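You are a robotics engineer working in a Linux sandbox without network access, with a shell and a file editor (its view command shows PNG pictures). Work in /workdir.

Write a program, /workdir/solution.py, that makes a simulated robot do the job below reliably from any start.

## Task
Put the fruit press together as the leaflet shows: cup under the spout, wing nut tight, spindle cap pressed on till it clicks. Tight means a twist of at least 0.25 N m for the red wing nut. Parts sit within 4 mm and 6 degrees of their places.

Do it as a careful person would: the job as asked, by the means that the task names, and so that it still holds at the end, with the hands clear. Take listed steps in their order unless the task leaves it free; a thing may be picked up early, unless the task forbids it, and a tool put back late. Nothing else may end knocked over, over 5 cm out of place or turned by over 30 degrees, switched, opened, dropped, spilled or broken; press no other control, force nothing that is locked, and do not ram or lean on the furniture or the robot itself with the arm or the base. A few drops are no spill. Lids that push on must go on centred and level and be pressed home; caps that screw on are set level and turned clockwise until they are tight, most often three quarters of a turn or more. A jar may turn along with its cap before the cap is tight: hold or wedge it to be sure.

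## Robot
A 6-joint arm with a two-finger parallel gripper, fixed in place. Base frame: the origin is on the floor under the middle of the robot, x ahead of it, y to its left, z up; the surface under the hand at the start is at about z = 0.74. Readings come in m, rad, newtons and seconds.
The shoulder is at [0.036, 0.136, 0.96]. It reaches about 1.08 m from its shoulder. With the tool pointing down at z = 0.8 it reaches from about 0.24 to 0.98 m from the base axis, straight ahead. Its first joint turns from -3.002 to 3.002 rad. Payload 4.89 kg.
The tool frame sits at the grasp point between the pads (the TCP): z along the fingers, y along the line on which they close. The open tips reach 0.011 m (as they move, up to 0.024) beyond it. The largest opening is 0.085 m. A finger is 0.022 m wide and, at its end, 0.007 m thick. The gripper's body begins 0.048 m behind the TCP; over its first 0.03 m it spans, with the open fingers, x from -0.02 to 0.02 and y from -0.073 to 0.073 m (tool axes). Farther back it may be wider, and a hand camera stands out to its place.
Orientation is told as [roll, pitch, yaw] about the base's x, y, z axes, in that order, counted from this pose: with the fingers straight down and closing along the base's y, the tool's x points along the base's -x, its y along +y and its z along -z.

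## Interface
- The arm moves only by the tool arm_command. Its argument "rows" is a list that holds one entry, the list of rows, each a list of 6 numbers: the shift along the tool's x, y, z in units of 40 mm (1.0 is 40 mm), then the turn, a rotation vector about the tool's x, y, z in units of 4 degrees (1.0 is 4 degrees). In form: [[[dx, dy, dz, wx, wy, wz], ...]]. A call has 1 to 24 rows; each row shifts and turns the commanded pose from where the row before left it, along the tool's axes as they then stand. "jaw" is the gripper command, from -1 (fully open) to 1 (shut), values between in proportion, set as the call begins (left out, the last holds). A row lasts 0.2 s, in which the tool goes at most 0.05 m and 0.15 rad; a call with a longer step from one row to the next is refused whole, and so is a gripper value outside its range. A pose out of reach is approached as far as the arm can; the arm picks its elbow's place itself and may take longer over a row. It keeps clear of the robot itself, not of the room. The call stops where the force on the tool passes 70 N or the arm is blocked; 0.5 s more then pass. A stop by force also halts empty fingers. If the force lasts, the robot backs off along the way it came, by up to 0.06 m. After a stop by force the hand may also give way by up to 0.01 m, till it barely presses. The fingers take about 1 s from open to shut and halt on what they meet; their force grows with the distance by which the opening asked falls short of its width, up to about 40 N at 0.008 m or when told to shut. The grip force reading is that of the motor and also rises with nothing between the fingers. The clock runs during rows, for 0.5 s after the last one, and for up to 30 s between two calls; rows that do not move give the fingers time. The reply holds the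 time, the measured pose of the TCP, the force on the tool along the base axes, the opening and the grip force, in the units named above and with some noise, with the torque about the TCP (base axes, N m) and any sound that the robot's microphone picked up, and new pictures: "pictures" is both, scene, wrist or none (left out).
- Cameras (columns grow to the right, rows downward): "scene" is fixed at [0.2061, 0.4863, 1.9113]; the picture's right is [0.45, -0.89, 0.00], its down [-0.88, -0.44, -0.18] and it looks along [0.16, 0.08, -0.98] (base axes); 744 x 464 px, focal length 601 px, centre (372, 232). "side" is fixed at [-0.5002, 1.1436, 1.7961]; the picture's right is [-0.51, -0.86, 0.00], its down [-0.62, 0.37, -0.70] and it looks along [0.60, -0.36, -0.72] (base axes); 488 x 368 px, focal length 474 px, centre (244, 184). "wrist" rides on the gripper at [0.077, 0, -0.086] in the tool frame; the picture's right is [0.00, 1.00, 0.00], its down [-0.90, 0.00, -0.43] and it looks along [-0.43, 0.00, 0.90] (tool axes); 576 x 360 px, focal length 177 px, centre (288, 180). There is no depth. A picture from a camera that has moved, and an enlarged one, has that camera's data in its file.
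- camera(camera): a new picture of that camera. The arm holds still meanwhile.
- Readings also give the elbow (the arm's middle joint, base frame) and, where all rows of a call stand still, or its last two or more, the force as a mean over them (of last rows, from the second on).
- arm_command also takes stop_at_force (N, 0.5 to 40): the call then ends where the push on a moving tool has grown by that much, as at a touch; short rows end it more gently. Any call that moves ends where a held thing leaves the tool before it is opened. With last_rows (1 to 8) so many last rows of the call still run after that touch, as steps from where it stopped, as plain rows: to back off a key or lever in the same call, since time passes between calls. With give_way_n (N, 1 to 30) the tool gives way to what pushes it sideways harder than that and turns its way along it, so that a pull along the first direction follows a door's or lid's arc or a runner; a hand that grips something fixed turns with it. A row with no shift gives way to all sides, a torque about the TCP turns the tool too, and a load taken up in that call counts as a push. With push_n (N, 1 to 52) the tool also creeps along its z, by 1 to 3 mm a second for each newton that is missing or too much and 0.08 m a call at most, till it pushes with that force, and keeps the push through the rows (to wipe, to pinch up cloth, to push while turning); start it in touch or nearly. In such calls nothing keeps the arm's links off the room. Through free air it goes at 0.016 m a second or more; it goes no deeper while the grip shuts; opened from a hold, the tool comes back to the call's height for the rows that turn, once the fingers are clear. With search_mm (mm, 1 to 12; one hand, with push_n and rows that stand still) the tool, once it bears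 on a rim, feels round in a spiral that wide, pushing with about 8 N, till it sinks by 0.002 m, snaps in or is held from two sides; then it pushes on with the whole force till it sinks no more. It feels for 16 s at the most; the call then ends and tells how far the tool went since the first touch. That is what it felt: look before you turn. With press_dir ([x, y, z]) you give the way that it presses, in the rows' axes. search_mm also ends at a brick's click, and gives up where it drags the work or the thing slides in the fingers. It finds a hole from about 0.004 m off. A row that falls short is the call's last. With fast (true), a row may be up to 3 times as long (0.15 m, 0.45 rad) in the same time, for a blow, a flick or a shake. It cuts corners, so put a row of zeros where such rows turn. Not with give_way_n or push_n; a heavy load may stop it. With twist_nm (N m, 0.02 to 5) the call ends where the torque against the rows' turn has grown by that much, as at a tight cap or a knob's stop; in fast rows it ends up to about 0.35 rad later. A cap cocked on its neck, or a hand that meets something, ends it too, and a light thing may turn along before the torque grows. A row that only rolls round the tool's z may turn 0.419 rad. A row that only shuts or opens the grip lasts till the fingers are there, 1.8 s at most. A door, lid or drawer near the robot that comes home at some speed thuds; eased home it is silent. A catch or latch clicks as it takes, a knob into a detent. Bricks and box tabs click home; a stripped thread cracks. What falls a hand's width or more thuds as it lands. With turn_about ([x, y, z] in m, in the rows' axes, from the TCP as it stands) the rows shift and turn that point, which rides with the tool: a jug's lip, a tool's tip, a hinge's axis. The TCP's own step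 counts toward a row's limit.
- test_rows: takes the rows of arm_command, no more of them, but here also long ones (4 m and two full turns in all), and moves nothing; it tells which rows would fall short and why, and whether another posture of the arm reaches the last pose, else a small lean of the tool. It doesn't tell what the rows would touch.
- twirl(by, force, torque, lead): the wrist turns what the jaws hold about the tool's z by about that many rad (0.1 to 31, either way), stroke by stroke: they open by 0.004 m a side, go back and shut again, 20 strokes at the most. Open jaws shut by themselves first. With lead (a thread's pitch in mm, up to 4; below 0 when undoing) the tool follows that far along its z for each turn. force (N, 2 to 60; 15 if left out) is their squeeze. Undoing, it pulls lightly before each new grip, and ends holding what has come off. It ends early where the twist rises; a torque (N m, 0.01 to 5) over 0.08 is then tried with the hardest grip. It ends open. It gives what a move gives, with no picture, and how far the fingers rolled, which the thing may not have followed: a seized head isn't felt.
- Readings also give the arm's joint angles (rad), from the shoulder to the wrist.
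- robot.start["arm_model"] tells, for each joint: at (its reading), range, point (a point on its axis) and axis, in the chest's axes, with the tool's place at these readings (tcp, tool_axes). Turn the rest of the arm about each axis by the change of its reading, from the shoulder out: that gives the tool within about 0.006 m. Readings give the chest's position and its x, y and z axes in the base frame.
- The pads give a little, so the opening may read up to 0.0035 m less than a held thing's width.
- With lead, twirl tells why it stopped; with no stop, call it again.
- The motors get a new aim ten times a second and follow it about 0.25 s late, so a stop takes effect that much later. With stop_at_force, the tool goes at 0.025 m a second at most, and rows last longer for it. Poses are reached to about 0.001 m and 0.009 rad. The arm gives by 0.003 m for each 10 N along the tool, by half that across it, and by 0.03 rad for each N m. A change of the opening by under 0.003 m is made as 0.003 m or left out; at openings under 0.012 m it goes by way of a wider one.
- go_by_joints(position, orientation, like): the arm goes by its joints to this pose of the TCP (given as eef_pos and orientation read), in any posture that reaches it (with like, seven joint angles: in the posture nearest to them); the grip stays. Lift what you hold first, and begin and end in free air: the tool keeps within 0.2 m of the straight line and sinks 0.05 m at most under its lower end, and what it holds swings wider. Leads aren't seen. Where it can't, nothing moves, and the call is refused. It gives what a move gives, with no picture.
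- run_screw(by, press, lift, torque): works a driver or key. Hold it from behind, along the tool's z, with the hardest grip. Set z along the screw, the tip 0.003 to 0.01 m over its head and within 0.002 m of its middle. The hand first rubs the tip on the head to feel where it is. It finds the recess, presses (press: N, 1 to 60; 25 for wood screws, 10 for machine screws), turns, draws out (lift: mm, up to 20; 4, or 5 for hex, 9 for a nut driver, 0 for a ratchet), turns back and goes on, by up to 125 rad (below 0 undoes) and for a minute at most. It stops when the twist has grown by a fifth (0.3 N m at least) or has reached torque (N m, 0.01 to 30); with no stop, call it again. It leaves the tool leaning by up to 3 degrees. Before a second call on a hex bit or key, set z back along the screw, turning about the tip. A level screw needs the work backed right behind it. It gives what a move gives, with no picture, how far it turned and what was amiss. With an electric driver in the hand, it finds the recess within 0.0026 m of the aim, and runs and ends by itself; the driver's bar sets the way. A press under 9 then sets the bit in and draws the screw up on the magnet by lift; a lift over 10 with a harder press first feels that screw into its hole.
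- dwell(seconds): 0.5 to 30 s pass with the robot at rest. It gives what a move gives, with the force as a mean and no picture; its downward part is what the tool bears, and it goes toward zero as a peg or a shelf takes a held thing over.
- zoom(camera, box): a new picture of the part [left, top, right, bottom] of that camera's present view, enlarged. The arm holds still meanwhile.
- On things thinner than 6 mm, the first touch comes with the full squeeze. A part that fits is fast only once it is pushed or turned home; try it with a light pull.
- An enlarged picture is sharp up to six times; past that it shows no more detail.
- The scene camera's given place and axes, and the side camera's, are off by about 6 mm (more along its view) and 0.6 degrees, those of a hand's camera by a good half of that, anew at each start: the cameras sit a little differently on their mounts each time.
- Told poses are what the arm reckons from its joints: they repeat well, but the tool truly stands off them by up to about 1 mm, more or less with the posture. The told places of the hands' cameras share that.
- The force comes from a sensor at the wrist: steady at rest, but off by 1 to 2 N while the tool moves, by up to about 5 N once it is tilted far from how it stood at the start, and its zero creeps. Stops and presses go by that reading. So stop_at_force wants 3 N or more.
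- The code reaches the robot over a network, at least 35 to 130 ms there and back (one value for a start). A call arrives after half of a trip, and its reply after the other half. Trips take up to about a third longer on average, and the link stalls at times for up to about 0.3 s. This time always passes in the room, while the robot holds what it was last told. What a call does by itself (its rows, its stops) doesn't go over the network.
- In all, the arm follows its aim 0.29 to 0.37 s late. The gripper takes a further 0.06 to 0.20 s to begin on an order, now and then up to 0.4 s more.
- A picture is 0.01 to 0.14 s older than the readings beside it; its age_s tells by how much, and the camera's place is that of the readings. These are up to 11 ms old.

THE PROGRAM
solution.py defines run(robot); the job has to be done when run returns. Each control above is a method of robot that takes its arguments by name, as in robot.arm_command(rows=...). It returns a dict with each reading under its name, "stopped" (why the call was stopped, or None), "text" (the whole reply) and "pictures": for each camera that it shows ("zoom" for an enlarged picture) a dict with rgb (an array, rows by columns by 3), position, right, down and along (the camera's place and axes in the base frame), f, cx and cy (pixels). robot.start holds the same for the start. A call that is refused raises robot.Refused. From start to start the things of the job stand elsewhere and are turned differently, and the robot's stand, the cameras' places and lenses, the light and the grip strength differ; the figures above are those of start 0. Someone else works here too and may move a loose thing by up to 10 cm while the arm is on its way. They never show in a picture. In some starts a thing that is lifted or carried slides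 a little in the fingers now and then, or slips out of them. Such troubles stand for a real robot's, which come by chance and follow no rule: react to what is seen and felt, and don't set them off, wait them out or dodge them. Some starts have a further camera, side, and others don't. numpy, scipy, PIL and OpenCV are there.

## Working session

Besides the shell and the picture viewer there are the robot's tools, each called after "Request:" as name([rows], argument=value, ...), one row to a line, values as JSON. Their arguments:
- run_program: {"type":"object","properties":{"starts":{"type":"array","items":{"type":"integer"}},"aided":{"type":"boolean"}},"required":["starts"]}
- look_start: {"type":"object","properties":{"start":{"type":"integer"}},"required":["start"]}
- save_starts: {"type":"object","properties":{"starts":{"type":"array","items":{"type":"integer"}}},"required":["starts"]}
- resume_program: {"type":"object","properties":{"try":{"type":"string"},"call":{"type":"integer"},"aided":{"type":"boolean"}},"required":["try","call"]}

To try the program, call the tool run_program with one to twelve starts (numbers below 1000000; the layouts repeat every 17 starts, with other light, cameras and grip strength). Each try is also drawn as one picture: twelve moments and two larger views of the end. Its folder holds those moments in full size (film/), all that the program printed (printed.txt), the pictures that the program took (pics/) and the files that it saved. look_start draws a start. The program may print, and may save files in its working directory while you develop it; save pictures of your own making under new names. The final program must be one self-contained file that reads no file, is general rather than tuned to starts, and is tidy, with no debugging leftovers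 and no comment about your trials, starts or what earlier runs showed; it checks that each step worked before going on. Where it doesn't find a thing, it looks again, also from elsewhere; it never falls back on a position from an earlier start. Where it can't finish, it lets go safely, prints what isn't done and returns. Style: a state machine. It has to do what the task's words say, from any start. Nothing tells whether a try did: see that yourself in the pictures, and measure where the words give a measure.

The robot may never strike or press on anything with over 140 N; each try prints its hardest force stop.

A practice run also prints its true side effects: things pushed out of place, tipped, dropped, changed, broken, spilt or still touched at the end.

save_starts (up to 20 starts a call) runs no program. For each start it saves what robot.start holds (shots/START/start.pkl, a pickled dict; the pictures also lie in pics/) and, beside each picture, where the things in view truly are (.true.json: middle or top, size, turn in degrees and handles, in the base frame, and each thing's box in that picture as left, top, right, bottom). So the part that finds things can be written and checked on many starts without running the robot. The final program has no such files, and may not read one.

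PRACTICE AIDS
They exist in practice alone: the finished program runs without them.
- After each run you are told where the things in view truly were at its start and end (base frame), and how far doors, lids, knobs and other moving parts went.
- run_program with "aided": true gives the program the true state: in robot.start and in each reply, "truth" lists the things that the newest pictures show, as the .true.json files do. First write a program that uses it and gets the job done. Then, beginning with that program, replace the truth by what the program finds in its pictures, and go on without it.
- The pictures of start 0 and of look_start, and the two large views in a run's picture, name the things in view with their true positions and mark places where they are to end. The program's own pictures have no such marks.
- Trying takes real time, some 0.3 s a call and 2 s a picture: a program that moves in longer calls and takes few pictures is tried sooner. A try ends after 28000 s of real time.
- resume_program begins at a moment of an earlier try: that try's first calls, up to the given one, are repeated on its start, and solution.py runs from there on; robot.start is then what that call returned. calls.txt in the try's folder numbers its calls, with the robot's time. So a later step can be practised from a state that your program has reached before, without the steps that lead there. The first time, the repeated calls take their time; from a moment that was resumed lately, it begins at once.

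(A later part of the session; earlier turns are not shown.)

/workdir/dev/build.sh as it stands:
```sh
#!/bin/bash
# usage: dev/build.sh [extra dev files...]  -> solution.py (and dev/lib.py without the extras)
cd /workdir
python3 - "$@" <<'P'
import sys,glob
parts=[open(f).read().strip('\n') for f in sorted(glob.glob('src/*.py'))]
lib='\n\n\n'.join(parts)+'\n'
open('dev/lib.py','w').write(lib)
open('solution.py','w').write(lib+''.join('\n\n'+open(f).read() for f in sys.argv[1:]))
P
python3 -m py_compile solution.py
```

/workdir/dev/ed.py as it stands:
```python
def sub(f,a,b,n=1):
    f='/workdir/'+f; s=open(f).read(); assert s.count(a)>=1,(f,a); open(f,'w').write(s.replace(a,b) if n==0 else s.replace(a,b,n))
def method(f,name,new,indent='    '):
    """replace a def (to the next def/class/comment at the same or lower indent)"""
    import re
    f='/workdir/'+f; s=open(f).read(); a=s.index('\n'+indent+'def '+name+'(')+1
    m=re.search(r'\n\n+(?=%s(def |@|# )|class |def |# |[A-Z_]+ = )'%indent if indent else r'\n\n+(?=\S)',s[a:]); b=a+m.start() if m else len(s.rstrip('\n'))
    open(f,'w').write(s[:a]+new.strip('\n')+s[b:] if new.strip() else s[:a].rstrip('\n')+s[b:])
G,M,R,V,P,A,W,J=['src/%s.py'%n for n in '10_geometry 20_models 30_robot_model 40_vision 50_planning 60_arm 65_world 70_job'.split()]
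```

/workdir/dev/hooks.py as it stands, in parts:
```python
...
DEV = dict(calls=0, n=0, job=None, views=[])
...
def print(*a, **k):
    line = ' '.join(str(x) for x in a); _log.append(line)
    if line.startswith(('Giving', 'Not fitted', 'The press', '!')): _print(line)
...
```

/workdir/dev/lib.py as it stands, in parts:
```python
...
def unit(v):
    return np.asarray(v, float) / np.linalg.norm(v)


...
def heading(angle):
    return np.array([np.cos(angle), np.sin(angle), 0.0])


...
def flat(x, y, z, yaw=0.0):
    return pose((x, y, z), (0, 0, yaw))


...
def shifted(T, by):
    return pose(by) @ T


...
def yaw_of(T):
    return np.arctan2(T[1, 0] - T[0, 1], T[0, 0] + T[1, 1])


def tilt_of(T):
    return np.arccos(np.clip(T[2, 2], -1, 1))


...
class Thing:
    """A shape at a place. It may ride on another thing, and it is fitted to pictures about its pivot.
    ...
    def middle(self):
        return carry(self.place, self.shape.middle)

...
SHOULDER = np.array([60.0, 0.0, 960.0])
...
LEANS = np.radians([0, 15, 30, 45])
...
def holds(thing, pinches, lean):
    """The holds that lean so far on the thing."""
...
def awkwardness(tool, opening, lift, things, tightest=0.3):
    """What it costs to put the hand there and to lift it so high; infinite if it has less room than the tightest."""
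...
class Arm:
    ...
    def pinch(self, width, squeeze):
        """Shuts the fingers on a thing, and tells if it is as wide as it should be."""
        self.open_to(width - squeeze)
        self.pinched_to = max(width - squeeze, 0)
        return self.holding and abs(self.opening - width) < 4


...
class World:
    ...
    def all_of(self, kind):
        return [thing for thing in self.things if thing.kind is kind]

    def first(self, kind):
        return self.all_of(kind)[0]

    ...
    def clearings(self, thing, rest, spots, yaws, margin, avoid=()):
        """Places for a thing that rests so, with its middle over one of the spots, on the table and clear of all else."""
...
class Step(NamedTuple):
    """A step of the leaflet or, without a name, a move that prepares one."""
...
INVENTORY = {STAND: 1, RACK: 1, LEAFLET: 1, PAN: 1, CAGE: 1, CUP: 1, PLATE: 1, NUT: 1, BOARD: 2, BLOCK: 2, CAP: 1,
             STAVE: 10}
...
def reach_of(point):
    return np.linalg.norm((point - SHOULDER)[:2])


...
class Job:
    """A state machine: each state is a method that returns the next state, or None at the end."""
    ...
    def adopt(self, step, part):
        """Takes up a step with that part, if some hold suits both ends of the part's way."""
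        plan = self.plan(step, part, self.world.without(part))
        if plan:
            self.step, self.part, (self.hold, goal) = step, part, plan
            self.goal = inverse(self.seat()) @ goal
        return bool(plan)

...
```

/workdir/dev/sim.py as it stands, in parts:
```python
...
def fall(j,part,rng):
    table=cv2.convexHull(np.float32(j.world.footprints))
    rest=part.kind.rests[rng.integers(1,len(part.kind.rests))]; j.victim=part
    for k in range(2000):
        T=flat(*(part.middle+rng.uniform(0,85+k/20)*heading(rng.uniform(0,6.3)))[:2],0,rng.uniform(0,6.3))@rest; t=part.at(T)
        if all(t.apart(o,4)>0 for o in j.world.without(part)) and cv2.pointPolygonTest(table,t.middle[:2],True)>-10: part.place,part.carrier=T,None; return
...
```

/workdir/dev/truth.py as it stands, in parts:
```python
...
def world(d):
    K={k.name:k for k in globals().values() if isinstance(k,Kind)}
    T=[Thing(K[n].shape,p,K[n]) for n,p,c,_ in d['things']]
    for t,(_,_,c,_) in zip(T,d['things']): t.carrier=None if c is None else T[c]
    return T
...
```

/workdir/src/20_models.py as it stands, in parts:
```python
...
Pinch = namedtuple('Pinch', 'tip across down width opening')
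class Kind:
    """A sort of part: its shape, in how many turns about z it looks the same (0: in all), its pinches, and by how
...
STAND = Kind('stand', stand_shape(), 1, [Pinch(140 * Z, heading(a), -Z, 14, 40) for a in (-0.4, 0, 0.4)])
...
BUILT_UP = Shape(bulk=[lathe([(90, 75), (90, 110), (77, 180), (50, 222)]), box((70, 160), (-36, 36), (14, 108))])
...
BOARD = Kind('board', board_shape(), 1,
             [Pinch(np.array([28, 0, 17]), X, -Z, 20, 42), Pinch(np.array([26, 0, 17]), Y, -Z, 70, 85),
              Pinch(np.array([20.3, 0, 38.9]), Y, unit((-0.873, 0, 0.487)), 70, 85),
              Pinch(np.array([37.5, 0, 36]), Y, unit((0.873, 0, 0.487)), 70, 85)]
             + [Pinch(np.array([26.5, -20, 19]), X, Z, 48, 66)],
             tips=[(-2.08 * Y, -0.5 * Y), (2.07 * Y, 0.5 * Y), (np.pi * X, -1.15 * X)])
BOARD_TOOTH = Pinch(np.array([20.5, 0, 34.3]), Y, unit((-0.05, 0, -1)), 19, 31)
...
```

```bash
cd /workdir/dev; cat > _e.py <<'E'
from ed import *
sub(M,"""              Pinch(np.array([37.5, 0, 36]), Y, unit((0.873, 0, 0.487)), 70, 85)]
             + [Pinch(np.array([26.5, -20, 19]), X, Z, 48, 66)],
             tips=[(-2.08 * Y, -0.5 * Y), (2.07 * Y, 0.5 * Y), (np.pi * X, -1.15 * X)])""",
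"""              Pinch(np.array([37.5, 0, 36]), Y, unit((0.873, 0, 0.487)), 70, 85),
              Pinch(np.array([27.9, -14, 21]), X, unit(Z - Y), 50.7, 70)],
             tips=[(-2.08 * Y, -0.5 * Y), (2.07 * Y, 0.5 * Y), (np.pi * X, 1.05 * X)])""")
E
python3 _e.py; cd ..; dev/build.sh dev/hooks.py; cd dev; sed -e 's/rest=part.kind.rests\[rng.integers(1,len(part.kind.rests))\]/rest=part.kind.rests[-1]/' sim.py > sim2.py; nproc; for k in board block cup; do (FALL=$k timeout 500 python3 sim2.py "range(0,17,2)" "[1]" > /tmp/s_$k.txt 2>&1 &) ; done; sleep 120; cat /tmp/s_*.txt
```

```text
2
0 1 *fell@743* ~block L45(25/11) block(18/2) ok cpu0
2 201 *fell@636* ~block L45(25/11) block(18/2) ok cpu1
4 401 *fell@747* ~block L30(25/11) block(18/2) ok cpu0
6 601 *fell@820* ~block L30(25/11) block(18/2) ok cpu0
8 801 *fell@648* ~block L30(25/3) block(18/2) ok cpu0
10 1001 *fell@656* ~block L30(25/11) block(18/2) ok cpu1
12 1201 *fell@668* ~block L30(25/11) block(18/2) ok cpu0
14 1401 *fell@749* ~block L30(25/11) block(18/2) ok cpu0
16 1601 *fell@626* ~block L30(25/2) block(18/2) ok cpu0
0 1 *fell@627* ~cup L-30(17/13) ~cup L30(1/21) cup(25/17) ok cpu1
2 201 *fell@561* ~cup L30(25/13) NOPLAN cup cpu1
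4 401 *fell@574* ~cup L-30(25/1) ~cup(1/18) ~cup L30(23/21) cup(24/17) ok cpu9
6 601 *fell@515* ~cup L-45(25/13) ~cup L30(1/22) cup(25/17) ok cpu1
8 801 *fell@612* ~cup L30(25/9) NOPLAN cup cpu5
10 1001 *fell@528* ~cup L-30(25/7) ~cup L30(1/17) cup(25/17) ok cpu1
12 1201 *fell@546* ~cup L30(25/13) NOPLAN cup cpu1
14 1401 *fell@679* ~cup L-30(17/1) ~cup L30(23/19) cup(25/17) ok cpu1
16 1601 *fell@567* ~cup L-30(25/7) NOPLAN cup cpu0
```

```bash
cd /workdir/dev; cat /tmp/s_board.txt; ps aux | grep sim2 | head; cat > _t.py <<'E'
from truth import *
for k in BOARD,:
    t=Thing(k.shape,shifted(k.rests[-1],(600,0,0)),k); print(t.lie,t.pinches)
    for yaw in np.arange(8)*np.pi/4:
        t=Thing(k.shape,flat(600,0,0,yaw)@k.rests[-1],k)
        print(round(np.degrees(yaw)),[(round(np.degrees(h.pitch)),round(awkwardness(t.place@h.tool,h.pinch.opening,25,[]),1), round((k.rightings[-1]@h.tool)[2,2],2)) for l in LEANS for h in holds(t,t.pinches,l)])
E
python3 _t.py
```

```text
agent     4034  0.0  0.0   7696  3200 ?        S    10:44   0:00 timeout 500 python3 sim2.py range(0,17,2) [1]
agent     4066  0.0  0.0   4320  2692 ?        S    10:46   0:00 grep sim2
3 [Pinch(tip=array([ 27.9, -14. ,  21. ]), across=array([1., 0., 0.]), down=array([ 0.  , -0.71,  0.71]), width=50.7, opening=70)]
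0 [(0, np.float64(0.5), np.float64(-0.26)), (0, np.float64(0.8), np.float64(-0.26)), (-15, np.float64(0.5), np.float64(-0.0)), (-15, np.float64(0.7), np.float64(-0.0)), (-30, np.float64(0.5), np.float64(0.26)), (-30, np.float64(0.6), np.float64(0.26)), (-45, np.float64(0.5), np.float64(0.5)), (-45, np.float64(0.6), np.float64(0.5))]
45 [(0, np.float64(0.4), np.float64(-0.26)), (0, np.float64(0.9), np.float64(-0.26)), (-15, np.float64(0.4), np.float64(-0.0)), (-15, np.float64(0.8), np.float64(-0.0)), (-30, np.float64(0.3), np.float64(0.26)), (-30, np.float64(0.8), np.float64(0.26)), (-45, np.float64(0.3), np.float64(0.5)), (-45, np.float64(0.8), np.float64(0.5))]
90 [(0, np.float64(0.3), np.float64(-0.26)), (0, inf, np.float64(-0.26)), (-15, np.float64(0.3), np.float64(-0.0)), (-15, inf, np.float64(-0.0)), (-30, np.float64(0.3), np.float64(0.26)), (-30, np.float64(0.8), np.float64(0.26)), (-45, np.float64(0.3), np.float64(0.5)), (-45, np.float64(0.8), np.float64(0.5))]
135 [(0, np.float64(0.4), np.float64(-0.26)), (0, np.float64(0.8), np.float64(-0.26)), (-15, np.float64(0.4), np.float64(-0.0)), (-15, np.float64(0.7), np.float64(-0.0)), (-30, np.float64(0.4), np.float64(0.26)), (-30, np.float64(0.7), np.float64(0.26)), (-45, np.float64(0.4), np.float64(0.5)), (-45, np.float64(0.7), np.float64(0.5))]
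180 [(0, np.float64(0.6), np.float64(-0.26)), (0, np.float64(0.6), np.float64(-0.26)), (-15, np.float64(0.6), np.float64(-0.0)), (-15, np.float64(0.6), np.float64(-0.0)), (-30, np.float64(0.6), np.float64(0.26)), (-30, np.float64(0.5), np.float64(0.26)), (-45, np.float64(0.6), np.float64(0.5)), (-45, np.float64(0.5), np.float64(0.5))]
225 [(0, np.float64(0.8), np.float64(-0.26)), (0, np.float64(0.4), np.float64(-0.26)), (-15, np.float64(0.8), np.float64(-0.0)), (-15, np.float64(0.4), np.float64(-0.0)), (-30, np.float64(0.8), np.float64(0.26)), (-30, np.float64(0.4), np.float64(0.26)), (-45, np.float64(0.8), np.float64(0.5)), (-45, np.float64(0.3), np.float64(0.5))]
270 [(0, inf, np.float64(-0.26)), (0, inf, np.float64(-0.26)), (-15, np.float64(0.9), np.float64(-0.0)), (-15, np.float64(0.3), np.float64(-0.0)), (-30, np.float64(0.8), np.float64(0.26)), (-30, np.float64(0.3), np.float64(0.26)), (-45, np.float64(0.8), np.float64(0.5)), (-45, np.float64(0.3), np.float64(0.5))]
315 [(0, np.float64(0.7), np.float64(-0.26)), (0, np.float64(0.6), np.float64(-0.26)), (-15, np.float64(0.7), np.float64(-0.0)), (-15, np.float64(0.5), np.float64(-0.0)), (-30, np.float64(0.7), np.float64(0.26)), (-30, np.float64(0.5), np.float64(0.26)), (-45, np.float64(0.7), np.float64(0.5)), (-45, np.float64(0.4), np.float64(0.5))]
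```

```bash
cd /workdir/dev; pkill -f sim2.py; sed -i 's/(np.pi \* X, 1.05 \* X)/(np.pi * X, 1.22 * X)/' ../src/20_models.py; cat > x_up.py <<'E'
# DEV['ups'] = [(kind name, turn, up)]: lays a part that way; None: lets the program right it
_choose = Job.choose
def _upsetting(self):
    U = DEV['ups']; astray = [t for t in self.world.things if t.astray]
    print('   state', [(t.kind.name, int(t.lie), round(np.degrees(tilt_of(t.place))), t.middle.round()) for t in astray])
    if U and U[0] is None:
        if astray and DEV.setdefault('n_r', 0) < 8: DEV['n_r'] += 1; return _choose(self)
        print('!righted' if not astray else '!failed', DEV.get('n_r')); U.pop(0); self.tries.clear(); DEV['n_r'] = 0
    if not U: raise SystemExit
    name, turn, up = U[0]; kind = next(k for k in INVENTORY if k.name == name)
    rest = shifted(Kind('', kind.shape, 1, tips=[(np.array(turn, float), 0 * X)]).rests[1], up * Z)
    parts = [t for t in astray if t.kind is kind] or sorted(self.world.all_of(kind), key=lambda t: reach_of(t.middle))
    for part in parts:
        avoid = [Thing(BUILT_UP, self.world.first(STAND).place)]
        spots = [SHOULDER + r * heading(self.bearing + a) for r in range(600, 840, 40) for a in np.arange(-0.9, 0.9, 0.06)]
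        spots.sort(key=lambda spot: np.linalg.norm((spot - part.middle)[:2]))
        for place in itertools.islice(self.world.clearings(part, rest, spots, yaw_of(part.place) + np.arange(8) * np.pi / 4, 30, avoid), 60):
            if self.adopt(Step('', kind, None, place, 20), part):
                U.pop(0); print('!upset', name, turn); return self.approach
    print('!no plan', U.pop(0)); return self.choose
Job.choose = _upsetting
DEV['ups'] = [('block', (0, np.pi / 2, 0), 0), None, ('cup', (1.513, 0, 0), 0), ('cup', (np.pi, 0, 0), 0), None,
              ('board', (0, -1.9, 0), 0), ('board', (0, -3.0, 0), 22), None]
E
cd ..; dev/build.sh dev/hooks.py dev/x_up.py; cd dev;  for k in board; do FALL=$k timeout 200 python3 sim2.py "range(0,17,2)" "[1]" ; done
```

```text
0 1 *fell@668* ~board(18/7) NOPLAN board cpu0
2 201 *fell@659* ~board(9/11) NOPLAN board cpu1
4 401 *fell@798* ~board(18/2) NOPLAN board cpu0
6 601 *fell@818* ~board(3/10) NOPLAN board cpu0
8 801 *fell@703* ~board(3/15) NOPLAN board cpu0
10 1001 *fell@762* ~board(18/4) NOPLAN board cpu1
12 1201 *fell@600* ~board(18/4) NOPLAN board cpu0
14 1401 *fell@1059* NOPLAN board cpu0
16 1601 *fell@700* ~board L-15(13/17) ~board(18/-0) NOPLAN board cpu5
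```

Request:
run_program(starts=[160,158,161], aided=true)

```text
start 160: the program ran to its end; ended at 839 s after 310 calls; force stops 0; side effects: none; picture: runs/050_start160/film.png
truly, at the start (base frame, m): press stand middle [0.412, 0.598, 0.845], turned 47.0 degrees; blue juice cup middle [0.468, 0.38, 0.766], turned 11.0 degrees; white juice pan middle [0.267, 0.949, 0.751], turned -154.0 degrees; hoop cage middle [0.137, 0.731, 0.773], turned -40.0 degrees; stave middle [0.68, 0.474, 0.792], turned -45.0 degrees; stave middle [0.712, 0.442, 0.792], turned -45.0 degrees; stave middle [0.744, 0.411, 0.792], turned -45.0 degrees; stave middle [0.776, 0.379, 0.792], turned -45.0 degrees; stave middle [0.808, 0.347, 0.792], turned -45.0 degrees; stave middle [0.714, 0.508, 0.792], turned -45.0 degrees; stave middle [0.746, 0.476, 0.792], turned -45.0 degrees; stave middle [0.778, 0.445, 0.792], turned -45.0 degrees; stave middle [0.81, 0.413, 0.792], turned -45.0 degrees; stave middle [0.842, 0.381, 0.792], turned -45.0 degrees; half-round pressing board middle [0.854, 0.493, 0.761], turned 109.0 degrees; pressing block middle [0.691, 0.127, 0.759], turned 36.0 degrees
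truly, at the end (base frame, m): press stand middle [0.412, 0.598, 0.845], turned 47.0 degrees; blue juice cup middle [0.476, 0.379, 0.766], turned -121.0 degrees; white juice pan middle [0.267, 0.949, 0.751], turned -154.0 degrees; hoop cage middle [0.137, 0.731, 0.773], turned -40.0 degrees; stave middle [0.677, 0.471, 0.792], turned -45.0 degrees; stave middle [0.712, 0.442, 0.792], turned -45.0 degrees; stave middle [0.744, 0.411, 0.792], turned -45.0 degrees; stave middle [0.776, 0.379, 0.792], turned -45.0 degrees; stave middle [0.808, 0.347, 0.792], turned -45.0 degrees; stave middle [0.714, 0.508, 0.792], turned -45.0 degrees; stave middle [0.746, 0.476, 0.792], turned -45.0 degrees; stave middle [0.778, 0.445, 0.792], turned -45.0 degrees; stave middle [0.81, 0.413, 0.792], turned -45.0 degrees; stave middle [0.842, 0.381, 0.792], turned -45.0 degrees; half-round pressing board middle [0.854, 0.493, 0.761], turned 109.0 degrees; pressing block middle [0.688, 0.128, 0.759], turned -144.0 degrees
!upset block (0, 1.5707963267948966, 0)
!righted 1
!upset cup (1.513, 0, 0)
!upset cup (3.141592653589793, 0, 0)
!righted 2
!upset board (0, -1.9, 0)
!upset board (0, -3.0, 0)
!righted 2
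fitted 0 rss 351

start 158: the program ran to its end; ended at 776 s after 313 calls; force stops 0; side effects: none; picture: runs/050_start158/film.png
truly, at the start (base frame, m): press stand middle [0.44, 0.716, 0.845], turned 146.0 degrees; blue juice cup middle [0.623, 0.34, 0.766], turned -85.0 degrees; white juice pan middle [0.341, 0.971, 0.751], turned -126.0 degrees; hoop cage middle [0.17, 0.84, 0.773], turned 74.0 degrees; stave middle [0.68, 0.595, 0.792], turned -45.0 degrees; stave middle [0.711, 0.563, 0.792], turned -45.0 degrees; stave middle [0.743, 0.531, 0.792], turned -45.0 degrees; stave middle [0.775, 0.499, 0.792], turned -45.0 degrees; stave middle [0.807, 0.467, 0.792], turned -45.0 degrees; stave middle [0.713, 0.629, 0.792], turned -45.0 degrees; stave middle [0.745, 0.597, 0.792], turned -45.0 degrees; stave middle [0.777, 0.565, 0.792], turned -45.0 degrees; stave middle [0.809, 0.533, 0.792], turned -45.0 degrees; stave middle [0.841, 0.501, 0.792], turned -45.0 degrees; half-round pressing board middle [0.858, 0.355, 0.761], turned 27.0 degrees; pressing block middle [0.877, 0.607, 0.759], turned -121.0 degrees
truly, at the end (base frame, m): press stand middle [0.471, 0.656, 0.845], turned 147.0 degrees; blue juice cup middle [0.648, 0.342, 0.766], turned -92.0 degrees; white juice pan middle [0.341, 0.971, 0.751], turned -126.0 degrees; hoop cage middle [0.155, 0.855, 0.773], turned 69.0 degrees; stave middle [0.68, 0.595, 0.792], turned -45.0 degrees; stave middle [0.711, 0.563, 0.792], turned -45.0 degrees; stave middle [0.743, 0.531, 0.792], turned -45.0 degrees; stave middle [0.775, 0.499, 0.792], turned -45.0 degrees; stave middle [0.807, 0.467, 0.792], turned -45.0 degrees; stave middle [0.713, 0.629, 0.792], turned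 -45.0 degrees; stave middle [0.745, 0.597, 0.792], turned -45.0 degrees; stave middle [0.777, 0.565, 0.792], turned -45.0 degrees; stave middle [0.809, 0.533, 0.792], turned -45.0 degrees; stave middle [0.841, 0.501, 0.792], turned -45.0 degrees; half-round pressing board middle [0.858, 0.355, 0.761], turned 27.0 degrees; pressing block middle [0.877, 0.607, 0.759], turned -121.0 degrees
!upset block (0, 1.5707963267948966, 0)
!righted 1
!upset cup (1.513, 0, 0)
!upset cup (3.141592653589793, 0, 0)
!righted 2
!upset board (0, -1.9, 0)
!upset board (0, -3.0, 0)
!righted 1
fitted 0 rss 535

start 161: the program ran to its end; ended at 582 s after 220 calls; force stops 0; side effects: none; picture: runs/050_start161/film.png
truly, at the start (base frame, m): press stand middle [0.432, 0.704, 0.845], turned -49.0 degrees; blue juice cup middle [0.436, 0.455, 0.766], turned -169.0 degrees; white juice pan middle [0.104, 0.958, 0.751], turned -22.0 degrees; hoop cage middle [0.178, 0.713, 0.773], turned -44.0 degrees; stave middle [0.565, 0.653, 0.792], turned -65.0 degrees; stave middle [0.584, 0.612, 0.792], turned -65.0 degrees; stave middle [0.602, 0.571, 0.792], turned -65.0 degrees; stave middle [0.621, 0.53, 0.792], turned -65.0 degrees; stave middle [0.64, 0.489, 0.792], turned -65.0 degrees; stave middle [0.609, 0.673, 0.792], turned -65.0 degrees; stave middle [0.627, 0.632, 0.792], turned -65.0 degrees; stave middle [0.646, 0.591, 0.792], turned -65.0 degrees; stave middle [0.665, 0.55, 0.792], turned -65.0 degrees; stave middle [0.683, 0.509, 0.792], turned -65.0 degrees; half-round pressing board middle [0.519, 0.506, 0.761], turned -49.0 degrees; pressing block middle [0.779, 0.286, 0.759], turned -171.0 degrees
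truly, at the end (base frame, m): press stand middle [0.432, 0.704, 0.845], turned -49.0 degrees; blue juice cup middle [0.754, 0.398, 0.766], turned -118.0 degrees; white juice pan middle [0.104, 0.958, 0.751], turned -22.0 degrees; hoop cage middle [0.178, 0.713, 0.773], turned -44.0 degrees; stave middle [0.565, 0.653, 0.792], turned -65.0 degrees; stave middle [0.584, 0.612, 0.792], turned -65.0 degrees; stave middle [0.602, 0.571, 0.792], turned -65.0 degrees; stave middle [0.621, 0.53, 0.792], turned -65.0 degrees; stave middle [0.64, 0.489, 0.792], turned -65.0 degrees; stave middle [0.609, 0.673, 0.792], turned -65.0 degrees; stave middle [0.627, 0.632, 0.792], turned -65.0 degrees; stave middle [0.646, 0.591, 0.792], turned -65.0 degrees; stave middle [0.665, 0.55, 0.792], turned -65.0 degrees; stave middle [0.683, 0.509, 0.792], turned -65.0 degrees; half-round pressing board middle [0.519, 0.506, 0.761], turned -49.0 degrees; pressing block middle [0.779, 0.286, 0.759], turned -171.0 degrees
!upset block (0, 1.5707963267948966, 0)
!righted 1
!upset cup (1.513, 0, 0)
!upset cup (3.141592653589793, 0, 0)
!righted 3
!no plan ('board', (0, -1.9, 0), 0)
!no plan ('board', (0, -3.0, 0), 22)
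!righted 0
fitted 0 rss 351
```

```bash
cd /workdir; for s in 160 158; do echo == $s; awk '/!upset board/{f=1} f' runs/050_start$s/log.txt | grep -E 'state|upset|INSPECT|CHOOSE|RECOVER|STOP|heard' | cut -c1-200; done; echo; grep -E 'state|upset|INSPECT|RECOVER|heard' runs/050_start161/log.txt | cut -c1-170
```

```text
== 160
!upset board (0, -1.9, 0)
~board CHOOSE #186-186 cpu0.4 pitch 45 tip [26  0 17] roll -0.6/0.5
   #202 t540.4 stop_at_force=5.00 z19.7 F [-0.1, 0.8, 0.7] M [-0.02, -0.08, 0.03] w70.0/25N stopped in row 14: touch STOP
~board INSPECT #205-218 cpu19.7 board:0.76,0.73,0.70,0.69 stand:0.14,0.13,0.07,0.06 rack:0.13,0.13,0.12,0.08 plate:0.40,0.39,0.19,0.17 block:0.00,0.00,0.00,0.00 cup:0.59,0.58,0.29,0.28 dboard[1.5 0.2 
   state [('board', 1, 119, array([588., 429., 759.]))]
!upset board (0, -3.0, 0)
~board CHOOSE #218-218 cpu0.0 pitch -0 tip [20.3  0.  38.9] roll -1.3/1.5
~board INSPECT #238-251 cpu21.6 board:0.77,0.72,0.72,0.72 stand:0.12,0.12,0.06,0.06 rack:0.13,0.10,0.08,0.07 plate:0.48,0.47,0.20,0.19 block:0.00,0.00,0.00,0.00 cup:0.58,0.57,0.37,0.36 dboard[-12.6 -0
   state [('board', 1, 119, array([588., 425., 759.]))]
~board CHOOSE #251-251 cpu0.1 pitch -30 tip [20.3  0.  38.9] roll 2.0/1.5
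   #262 t704.0 z265.3 F [0.3, 0.2, -0.3] M [0.0, 0.03, -0.04] w59.5/0N heard: thud stopped in row 8: the held thing left the tool; the commanded pose is now the measured one STOP
~board RECOVER #262-263 cpu0.0
~board INSPECT #263-276 cpu19.5 board:0.83,0.83,0.83,0.83 rack:0.18,0.17,0.15,0.15 plate:0.66,0.52,0.17,0.17 block:0.67,0.67,0.54,0.26 cup:0.07,0.06,0.06,0.02 dplate[-0.1 0.1 -0.0 | 0.0 0.0 -0.0] dblo
   state [('board', 3, 180, array([637., 353., 761.]))]
~board CHOOSE #276-276 cpu0.3 pitch -0 tip [ 27.9 -14.   21. ] roll 0.2/1.5
   #293 t790.6 stop_at_force=5.00 z49.2 F [0.5, 0.9, 2.6] M [-0.21, -0.14, 0.06] w50.0/22N stopped in row 17: touch STOP
~board INSPECT #296-310 cpu21.3 board:0.68,0.66,0.66,0.66 rack:0.38,0.38,0.26,0.25 plate:0.39,0.38,0.23,0.22 block:0.77,0.57,0.57,0.54 cup:0.00,0.00,0.00,0.00 dblock[-16.6 59.8 0.0 | 0.0 -0.0 -5.7] db
   state []
~board CHOOSE #310-310 cpu0.0 pitch -0 tip [ 27.9 -14.   21. ] roll 2.3/1.5
== 158
!upset board (0, -1.9, 0)
~board CHOOSE #211-211 cpu4.6 pitch 45 tip [26  0 17] roll -0.7/0.8
   #229 t559.1 stop_at_force=5.00 z20.2 F [-3.6, -0.5, 1.1] M [0.01, -0.14, 0.24] w69.8/22N stopped in row 14: touch STOP
~board INSPECT #232-246 cpu19.5 board:0.78,0.77,0.77,0.77 stand:0.12,0.12,0.10,0.09 pan:0.00,0.00,0.00 cage:0.04,0.00,0.00 dboard[1.8 -0.0 -2.6 | 0.4 -10.3 -0.2] Tstand(0.2 0.1 -0.0 -0 t0)
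   state [('board', 1, 119, array([288., 683., 759.]))]
!upset board (0, -3.0, 0)
~board CHOOSE #246-246 cpu0.0 pitch -0 tip [20.3  0.  38.9] roll -1.7/1.5
~board INSPECT #266-280 cpu20.7 board:0.78,0.77,0.77,0.77 stand:0.14,0.13,0.13,0.11 pan:0.00,0.00,0.00 cage:0.02,0.00,0.00 dboard[-15.4 -2.6 54.7 | -2.5 52.7 3.7] Tstand(0.2 0.1 -0.0 -0 t0)
   state [('board', 1, 119, array([295., 680., 759.]))]
~board CHOOSE #280-280 cpu0.1 pitch -30 tip [20.3  0.  38.9] roll 1.7/1.5
   #297 t734.8 stop_at_force=5.00 z45.1 F [-0.8, -0.2, -0.2] M [-0.09, 0.01, 0.01] w69.8/21N stopped in row 14: touch STOP
~board INSPECT #300-313 cpu20.2 board:0.69,0.68,0.68,0.68 stand:0.17,0.17,0.14,0.14 cage:0.01,0.00,0.00 dboard[-4.9 -0.3 4.0 | -0.0 28.6 -0.2] Tstand(0.2 0.1 -0.0 -0 t0)
   state []
~board CHOOSE #313-313 cpu0.0 pitch -30 tip [20.3  0.  38.9] roll 0.0/1.5

   state []
!upset block (0, 1.5707963267948966, 0)
~block INSPECT #35-48 cpu9.9 block:0.64,0.62,0.60,0.60 plate:0.16,0.00,0.00 board:0.76,0.75,0.63,0.46 dblock[0.0 0.2 0.0 | -0.4 -0.0 -0.0] Tstand(-0.1 0.3 -0.0 0 t0)
   state [('block', 2, 90, array([633., 284., 778.]))]
   state []
!upset cup (1.513, 0, 0)
~cup INSPECT #88-101 cpu29.2 cup:0.87,0.84,0.82,0.82 stand:0.01,0.01,0.00 rack:0.00,0.00,0.00 plate:0.81,0.59,0.58,0.34 wing nut:0.66,0.19,0.15,0.07 board:0.76,0.74,0.69,
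   state [('cup', 1, 87, array([451., 457., 767.]))]
!upset cup (3.141592653589793, 0, 0)
~cup INSPECT #121-135 cpu26.9 cup:0.87,0.86,0.85,0.85 stand:0.03,0.03,0.01,0.01 rack:0.00,0.00,0.00 plate:0.79,0.79,0.31,0.31 wing nut:0.75,0.21,0.12,0.09 board:0.76,0.76
   state [('cup', 2, 180, array([442., 460., 766.]))]
~cup INSPECT #155-169 cpu26.7 cup:0.87,0.83,0.81,0.79 rack:0.09,0.00,0.00 board:0.58,0.58,0.35,0.23 block:0.48,0.45,0.45,0.42 dcup[0.6 -0.9 1.1 | 0.1 -0.0 119.8] Tstand(-
   state [('cup', 1, 87, array([756., 397., 767.]))]
~cup INSPECT #188-201 cpu25.0 cup:0.84,0.83,0.82,0.82 rack:0.10,0.00,0.00 board:0.71,0.64,0.63,0.24 block:0.49,0.49,0.37,0.35 dcup[2.6 -0.1 1.1 | 0.0 1.7 0.3] Tstand(-0.1
   state [('cup', 1, 87, array([751., 398., 767.]))]
   state []
   state []
   state []
```

```bash
cd /workdir; python3 - <<'E'
s=open('dev/x_up.py').read(); s=s[:s.index("DEV['ups'] = [('block'")]+"DEV['ups'] = [('wing nut', (np.pi / 2, 0, 0), 0), None, ('stave', (np.pi / 2, 0, 0), 0), None]\n"
open('dev/x_up2.py','w').write(s)
E
dev/build.sh dev/hooks.py dev/x_up2.py
```

```text
(no output)
```

Request:
run_program(starts=[159,162], aided=true)

```text
start 159: the program ran to its end; ended at 44 s after 15 calls; force stops 0; side effects: none; picture: runs/051_start159/film.png
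truly, at the start (base frame, m): press stand middle [0.476, 0.637, 0.845], turned 37.0 degrees; blue juice cup middle [0.396, 0.392, 0.766], turned -179.0 degrees; white juice pan middle [0.149, 0.958, 0.751], turned -165.0 degrees; hoop cage middle [0.053, 0.753, 0.773], turned -138.0 degrees; stave middle [0.561, 0.465, 0.792], turned -41.0 degrees; stave middle [0.595, 0.436, 0.792], turned -41.0 degrees; stave middle [0.629, 0.406, 0.792], turned -41.0 degrees; stave middle [0.662, 0.376, 0.792], turned -41.0 degrees; stave middle [0.696, 0.347, 0.792], turned -41.0 degrees; stave middle [0.593, 0.501, 0.792], turned -41.0 degrees; stave middle [0.626, 0.472, 0.792], turned -41.0 degrees; stave middle [0.66, 0.442, 0.792], turned -41.0 degrees; stave middle [0.694, 0.412, 0.792], turned -41.0 degrees; stave middle [0.728, 0.383, 0.792], turned -41.0 degrees; half-round pressing board middle [0.72, 0.487, 0.761], turned 128.0 degrees; pressing block middle [0.808, 0.34, 0.759], turned -56.0 degrees
truly, at the end (base frame, m): press stand middle [0.476, 0.637, 0.845], turned 37.0 degrees; blue juice cup middle [0.396, 0.392, 0.766], turned -179.0 degrees; white juice pan middle [0.149, 0.958, 0.751], turned -165.0 degrees; hoop cage middle [0.053, 0.753, 0.773], turned -138.0 degrees; stave middle [0.561, 0.465, 0.792], turned -41.0 degrees; stave middle [0.595, 0.436, 0.792], turned -41.0 degrees; stave middle [0.629, 0.406, 0.792], turned -41.0 degrees; stave middle [0.662, 0.376, 0.792], turned -41.0 degrees; stave middle [0.696, 0.347, 0.792], turned -41.0 degrees; stave middle [0.593, 0.501, 0.792], turned -41.0 degrees; stave middle [0.626, 0.472, 0.792], turned -41.0 degrees; stave middle [0.66, 0.442, 0.792], turned -41.0 degrees; stave middle [0.694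, 0.412, 0.792], turned -41.0 degrees; stave middle [0.728, 0.383, 0.792], turned -41.0 degrees; half-round pressing board middle [0.72, 0.487, 0.761], turned 128.0 degrees; pressing block middle [0.808, 0.34, 0.759], turned -56.0 degrees
!no plan ('wing nut', (1.5707963267948966, 0, 0), 0)
!righted None
!no plan ('stave', (1.5707963267948966, 0, 0), 0)
!righted 0
fitted 0 rss 354

start 162: the program ran to its end; ended at 44 s after 15 calls; force stops 0; side effects: none; picture: runs/051_start162/film.png
truly, at the start (base frame, m): press stand middle [0.394, 0.651, 0.845], turned -139.0 degrees; blue juice cup middle [0.373, 0.407, 0.766], turned -9.0 degrees; white juice pan middle [0.174, 0.887, 0.751], turned -139.0 degrees; hoop cage middle [0.127, 0.67, 0.773], turned 47.0 degrees; stave middle [0.564, 0.493, 0.792], turned -45.0 degrees; stave middle [0.596, 0.461, 0.792], turned -45.0 degrees; stave middle [0.627, 0.429, 0.792], turned -45.0 degrees; stave middle [0.659, 0.397, 0.792], turned -45.0 degrees; stave middle [0.69, 0.365, 0.792], turned -45.0 degrees; stave middle [0.598, 0.527, 0.792], turned -45.0 degrees; stave middle [0.63, 0.494, 0.792], turned -45.0 degrees; stave middle [0.661, 0.462, 0.792], turned -45.0 degrees; stave middle [0.693, 0.43, 0.792], turned -45.0 degrees; stave middle [0.725, 0.398, 0.792], turned -45.0 degrees; half-round pressing board middle [0.741, 0.514, 0.761], turned -127.0 degrees; pressing block middle [0.714, 0.256, 0.759], turned 4.0 degrees
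truly, at the end (base frame, m): press stand middle [0.394, 0.651, 0.845], turned -139.0 degrees; blue juice cup middle [0.373, 0.407, 0.766], turned -9.0 degrees; white juice pan middle [0.174, 0.887, 0.751], turned -139.0 degrees; hoop cage middle [0.127, 0.67, 0.773], turned 47.0 degrees; stave middle [0.564, 0.493, 0.792], turned -45.0 degrees; stave middle [0.596, 0.461, 0.792], turned -45.0 degrees; stave middle [0.627, 0.429, 0.792], turned -45.0 degrees; stave middle [0.659, 0.397, 0.792], turned -45.0 degrees; stave middle [0.69, 0.365, 0.792], turned -45.0 degrees; stave middle [0.598, 0.527, 0.792], turned -45.0 degrees; stave middle [0.63, 0.494, 0.792], turned -45.0 degrees; stave middle [0.661, 0.462, 0.792], turned -45.0 degrees; stave middle [0.693, 0.43, 0.792], turned -45.0 degrees; stave middle [0.725, 0.398, 0.792], turned -45.0 degrees; half-round pressing board middle [0.741, 0.514, 0.761], turned -127.0 degrees; pressing block middle [0.714, 0.256, 0.759], turned 4.0 degrees
!no plan ('wing nut', (1.5707963267948966, 0, 0), 0)
!righted None
!no plan ('stave', (1.5707963267948966, 0, 0), 0)
!righted 0
fitted 0 rss 356
```

```bash
cd /workdir; sed -n 1,250p src/40_vision.py; dev/build.sh; awk 'length>124{print FILENAME": "FNR": "length}' solution.py; python3 -m pyflakes solution.py 2>&1 | head
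```

```text
# ---------------------------------------------------------------- seeing

# Bounds on log(red / green), log(blue / green) and log(brightness), each counted from the room's grey.
COLOURS = {
    'red': ((0.6, -0.5, -2.5), (2.5, 0.25, 1)),
    'blue': ((-2, 0.15, -3.5), (-0.1, 2, 1)),
    'oak': ((0.17, -0.6, -1.8), (0.42, -0.26, 0.3)),
    'walnut': ((0.18, -0.33, -1.8), (0.55, -0.09, 0.1)),
    'pine': ((0.05, -0.4, -1), (0.21, -0.15, 0.7)),
    'white': ((-0.08, -0.16, 0.05), (0.1, 0.05, 2)),
    'ink': ((0.02, -0.6, -2), (2.5, -0.07, 0.15)),
    'iron': ((-0.12, -0.1, -1.6), (0.1, 0.14, -0.27)),
    'black': ((-0.25, -0.3, -9), (0.25, 0.3, -1.1)),
}
LOOKALIKES = [{'black', 'iron'}, {'oak', 'walnut', 'pine'}, {'red'}, {'blue'}, {'white'}]

# How far a thing may stand from where it is thought to be, along and about its pivot's axes, which three of
# these six ways are searched, and the offsets from which the search sets out.
Play = namedtuple('Play', 'spread ways starts', defaults=[[np.eye(4)]])
ON_TABLE = Play(np.array([15, 15, 0.01, 1e-4, 1e-4, 0.2]), [0, 1, 5])
SEATED = Play(np.array([1.5, 1.5, 0.01, 0.01, 0.01, 0.05]), [0, 1, 5])
THREADED = Play(np.array([0.5, 0.5, 5, 0.01, 0.01, 0.2]), [0, 2, 5],
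                [flat(0, 0, up, i * np.pi / 16) for up in (-4, 0, 4) for i in range(-8, 8)])
ANY_WAY = Play(np.array([6, 6, 6, 0.08, 0.08, 0.15]), [0, 1, 2])
PROPPED = Play(np.array([15, 15, 15, 0.3, 0.3, 0.3]), [0, 1, 5])
UPRIGHT = Play(np.array([3, 3, 0.01, 1e-4, 1e-4, 1e-4]), [0, 1, 5])
CAMERA_PLAY = np.array([4, 4, 4, 0.007, 0.007, 0.007])

Sighting = namedtuple('Sighting', 'mark thing')
LIKELY, SURE = 0.3, 0.5


def grey_of(picture):
    return np.median(np.log(picture['rgb'].reshape(-1, 3) + 6.0), axis=0)


def camera_pose(picture):
    axes = Rotation.from_matrix(np.c_[picture['right'], picture['down'], picture['along']])
    return pose(1000 * np.asarray(picture['position']), axes.as_rotvec())


def sample(image, pixels):
    """The image's values at sub-pixel places of any array shape; 0 outside it."""
    rows = pixels.reshape(len(pixels), -1, 2).astype(np.float32)
    return cv2.remap(image, rows, None, cv2.INTER_LINEAR).reshape(pixels.shape[:-1] + image.shape[2:])


class View:
    """A picture, its camera, and the things such as the hand that stand in its way."""

    def __init__(self, picture, correction, grey, screens=()):
        self.place = camera_pose(picture) @ correction
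        self.focal, self.centre = picture['f'], np.array([picture['cx'], picture['cy']]) - 0.5
        self.rgb, self.grey, self.screens = picture['rgb'].astype(np.float32), grey, list(screens)
        self.size = np.array(self.rgb.shape[1::-1])
        self.tint, self.memo = None, {}
        logs = cv2.GaussianBlur(np.log(self.rgb + 20), (0, 0), 0.9)
        self.slopes = cv2.Sobel(logs, -1, 1, 0, scale=0.1125), cv2.Sobel(logs, -1, 0, 1, scale=0.1125)

    @property
    def eye(self):
        return self.place[:3, 3]

    def project(self, points):
        local = carry(inverse(self.place), points)
        return local[..., :2] / np.maximum(local[..., 2:], 1.0) * self.focal + self.centre

    def rays(self, pixels):
        rays = np.c_[(pixels - self.centre) / self.focal, np.ones(len(pixels))] @ self.place[:3, :3].T
        return rays / np.linalg.norm(rays, axis=1)[:, None]

    def shows(self, pixels):
        return ((pixels > 3) & (pixels < self.size - 4)).all(-1)

    def scale(self, thing):
        """Pixels to the mm at a thing."""
        return self.focal / np.linalg.norm(thing.middle - self.eye)

    def edges(self, blur):
        """Per pixel, the edges' direction there as cosine and sine of the doubled angle, times their clearness."""
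        if blur not in self.memo:
            along_x, along_y = self.slopes
            doubled = np.dstack([(along_y ** 2 - along_x ** 2).sum(2), -2 * (along_x * along_y).sum(2)])
            doubled /= np.linalg.norm(doubled, axis=2, keepdims=True) + 0.05 ** 2
            self.memo[blur] = cv2.GaussianBlur(doubled, (0, 0), blur)
        return self.memo[blur]

    def tones(self):
        """Per pixel, the three numbers by which colours are told."""
        logs = np.log(cv2.GaussianBlur(self.rgb, (0, 0), 1) + 6) - self.grey
        return np.float32(logs @ np.array([[1, -1, 0], [0, -1, 1], [1 / 3, 1 / 3, 1 / 3]]).T)

    def colour(self, name, shade=0.0):
        """A mask of the pixels that have that colour, allowing for so much of shade or shine."""
        if (name, shade) not in self.memo:
            low, high = np.array(COLOURS[name]) + [(0, 0, -shade), (0, 0, shade / 2)]
            self.memo[name, shade] = cv2.inRange(self.tones, low, high).astype(np.float32) / 255
        return self.memo[name, shade]

    def tinted(self, thing):
        """The view with only those edges that have the thing's hue on one side. In shade a hue may stray farther."""
        view, points = copy.copy(self), surface(self, thing)[0]
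        if len(points):
            tone = np.median(sample(self.tones, self.project(points)), axis=0)
            leeway = max(0.5 * np.linalg.norm(tone[:2]), 0.15) * (1 + np.clip(tone[2] - self.tones[..., 2], 0, 1))
            apart = np.linalg.norm(self.tones[..., :2] - tone[:2], axis=2) / leeway
            view.tint = cv2.GaussianBlur(1 / (1 + apart ** 6), (0, 0), 1.5)
        return view

    def cover(self, things):
        """A mask of the pixels that these things and the screens fill."""
        mask = np.zeros(self.rgb.shape[:2], np.uint8)
        for thing in list(things) + self.screens:
            for corners in (carry(thing.place, solid) for solid in thing.shape.solids):
                if ((corners - self.eye) @ self.place[:3, 2]).min() > 10:
                    cv2.fillConvexPoly(mask, cv2.convexHull(np.round(self.project(corners)).astype(np.int32)), 1)
        return mask

    def unhidden(self, points, others):
        """Which of the points lie in the picture with nothing in front of them."""
        free = self.shows(self.project(points))
        away = np.linalg.norm(points - self.eye, axis=1)
        rays = (points - self.eye) / away[:, None]
        for other in self.screens + list(others):
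            to = other.middle - self.eye
            near = free & ((rays @ to) ** 2 > to @ to - other.shape.radius ** 2)
            if near.any():
                free[near] = other.cast(self.eye, rays[near])[0] > away[near] - 1.5
        return free


class Outline:
    """Points on those edges of a thing that a view shows, in the thing's own frame."""

    def __init__(self, view, thing, others=(), most=500, spacing=3):
        self.view, self.thing = view, thing
        shape, eye = thing.shape, carry(inverse(thing.place), view.eye)
        first, last = shape.corners[shape.edge_ends.T]
        facing = np.einsum('ekc,ec->ek', shape.edge_normals, eye - first) > 0
        sharp = shape.edge_normals.prod(1).sum(1) < 0.93
        edges = np.flatnonzero((facing[:, 0] != facing[:, 1]) | (sharp & facing.any(1)))
        first, span = first[edges], (last - first)[edges]
        lengths = np.linalg.norm(np.cross(span, first - eye), axis=1) / ((first - eye) ** 2).sum(1) * view.focal
        ends = np.cumsum(lengths)
        marks = np.arange(1, ends[-1], max(spacing, ends[-1] / most / 4))
        k = np.searchsorted(ends, marks)
        points, span = first[k] + span[k] * (1 - (ends[k] - marks) / lengths[k])[:, None], span[k]

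        # An edge is real, and not a seam between two solids, where depth or slope differs on its two sides.
        side = np.cross(points - eye, span)
        side *= 0.04 / np.linalg.norm(side, axis=1)[:, None]
        rays = np.vstack([points + side, points - side]) - eye
        away = np.linalg.norm(rays, axis=1)
        depth, normal, _ = shape.cast(eye, rays / away[:, None])
        behind, normal = (depth - away).reshape(2, -1), normal.reshape(2, -1, 3)
        real = (abs(behind.min(0)) < 0.6) & ((behind.max(0) > 2) | (normal.prod(0).sum(1) < 0.87))
        points, span = points[real], span[real]
        seen = view.unhidden(carry(thing.place, points), [other for other in others if other is not thing])
        self.points, self.tangents = points[seen], span[seen] / np.linalg.norm(span[seen], axis=1)[:, None]
        self.seen = seen.sum() / max(len(seen), 1)

    def pixels(self):
        """Where the points lie in the picture, and the edges' normals there."""
        pixels = self.view.project(carry(self.thing.place, self.points))
        along = self.view.project(carry(self.thing.place, self.points + 0.01 * self.tangents)) - pixels
        return pixels, along[:, ::-1] * (-1, 1) / (np.linalg.norm(along, axis=1)[:, None] + 1e-12)

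    def match(self, reach):
        """For each point: the picture's normal, how many pixels along it the real edge lies, and its weight."""
        pixels, normals = self.pixels()
        steps = np.arange(-2 * reach, 2 * reach + 0.1, 0.5)
        line = pixels[:, None] + steps[:, None] * normals[:, None]
        beside = 1.5 * normals[:, None, ::-1] * (-1, 1)
        slopes = [sum(sample(slope, line + k * beside) for k in (-1, 0, 1)) / 3 for slope in self.view.slopes]
        profile = np.linalg.norm(slopes[0] * normals[:, :1, None] + slopes[1] * normals[:, 1:, None], axis=-1)
        aligned = (profile ** 2 / (np.square(slopes).sum((0, 3)) + 1e-9))[:, 1:-1] ** 4
        left, here, right = profile[:, :-2], profile[:, 1:-1], profile[:, 2:]
        peak = (here >= left) * (here > right) * aligned
        if self.view.tint is not None:
            peak *= np.maximum(*(sample(self.view.tint, line[:, 1:-1] + k * normals[:, None]) for k in (-3, 3)))
        merit = peak * here / (here + 0.08) * np.exp(-0.5 * (steps[1:-1] / reach) ** 2)
        best = np.arange(len(merit)), merit.argmax(1)
        left, here, right = left[best], here[best], right[best]
        offsets = steps[1:-1][best[1]] + 0.25 * ((left - right) / np.minimum(left - 2 * here + right, -1e-9)).clip(-1, 1)
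        return normals, offsets, peak[best] * here ** 2 / (here ** 2 + 0.03 ** 2)

    def support(self):
        """The share of the outline under which the picture has an edge."""
        if len(self.points) < 8:
            return 0.0
        leeway = max(1.0, 0.5 * self.view.scale(self.thing))
        _, offsets, weights = self.match(leeway)
        return np.mean(np.exp(-(offsets / leeway) ** 4) * np.sqrt(weights))


def fit(things, views, others, play, reaches=(1.5, 1, 0.7, 0.5), camera_play=None):
    """Moves the things till their outlines lie on the views' edges, which are sought within each reach in turn.

    With camera_play the views' common camera moves too, and its move is returned."""
    def states():
        return [thing.place @ thing.pivot for thing in things] + [camera]

    camera = np.eye(4)
    priors = states()
    spreads = np.concatenate([play.spread] * len(things) + [np.full(6, 1e-9) if camera_play is None else camera_play])
    for turn, reach in enumerate(reaches):
        if turn % 3 == 0:
            outlines = [(i, Outline(view, thing, others)) for i, thing in enumerate(things) for view in views]
        moved = [inverse(prior) @ now for prior, now in zip(priors, states())]
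        normal = np.diag(spreads ** -2.0)
        pull = -np.concatenate([np.r_[T[:3, 3], turn_of(T)] for T in moved]) / spreads ** 2
        for i, outline in outlines:
            if len(outline.points) < 8:
                continue
            view, thing = outline.view, outline.thing
            pixels = np.clip(reach * view.scale(thing), 1.2, 30)
            across, offsets, weights = outline.match(pixels)
            weights *= (1 + (offsets / (0.7 * pixels)) ** 2) ** -2 / pixels ** 2
            relative = inverse(view.place) @ thing.place
            local = carry(relative, outline.points)
            rate = np.c_[across, -(across * local[:, :2]).sum(1) / local[:, 2]] * view.focal / local[:, 2:]
            own = rate @ (relative @ thing.pivot)[:3, :3]
            levers = carry(inverse(thing.pivot), outline.points)
            slope = np.c_[own, np.cross(levers, own), -rate, -np.cross(local, rate)]
            index = np.r_[6 * i:6 * i + 6, -6:0]
            normal[np.ix_(index, index)] += slope.T @ (slope * weights[:, None])
            pull[index] += slope.T @ (weights * offsets)
        *steps, camera_step = [pose(s[:3], s[3:]) for s in np.linalg.solve(normal, pull).reshape(-1, 6)]
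        for thing, step in zip(things, steps):
            thing.place = thing.place @ thing.pivot @ step @ inverse(thing.pivot)
        camera = camera @ camera_step
        for view in views:
            view.place = view.place @ camera_step
    return camera


def settle(thing, view, others, play, span):
    """Searches within a span, from coarse to fine, for the place at which the outline meets the most edges."""
    outline, spacing, scale = Outline(view, thing, others, most=200), span / 3, view.scale(thing)
    points = carry(inverse(thing.pivot), outline.points)
    grid = np.zeros((343, 6))
    grid[:, play.ways] = list(itertools.product(range(-3, 4), repeat=3))
    grid[:, 3:] /= max(40, np.linalg.norm(points, axis=1).max(initial=0))
    while len(points) >= 8 and spacing > max(0.4, 0.4 / scale):
        steps = spacing * grid
        moved = points @ Rotation.from_rotvec(-steps[:, 3:]).as_matrix() + steps[:, None, :3]
        edges = sample(view.edges(np.ceil(spacing * scale) / 2), view.project(carry(thing.place @ thing.pivot, moved)))
        merit = -((edges @ (1, -1j)) * (outline.pixels()[1] @ (1, 1j)) ** 2).real.mean(1)
        best = steps[np.argmax(merit - 1e-4 * np.linalg.norm(grid, axis=1))]
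python3.13: No module named pyflakes
```

```bash
cd /workdir; dev/build.sh; cp solution.py /tmp/cand_052.py; grep -c DEV solution.py; md5sum solution.py
```

```text
0
04d1ab3a84fb575ca217a1393dc857e3  solution.py
```

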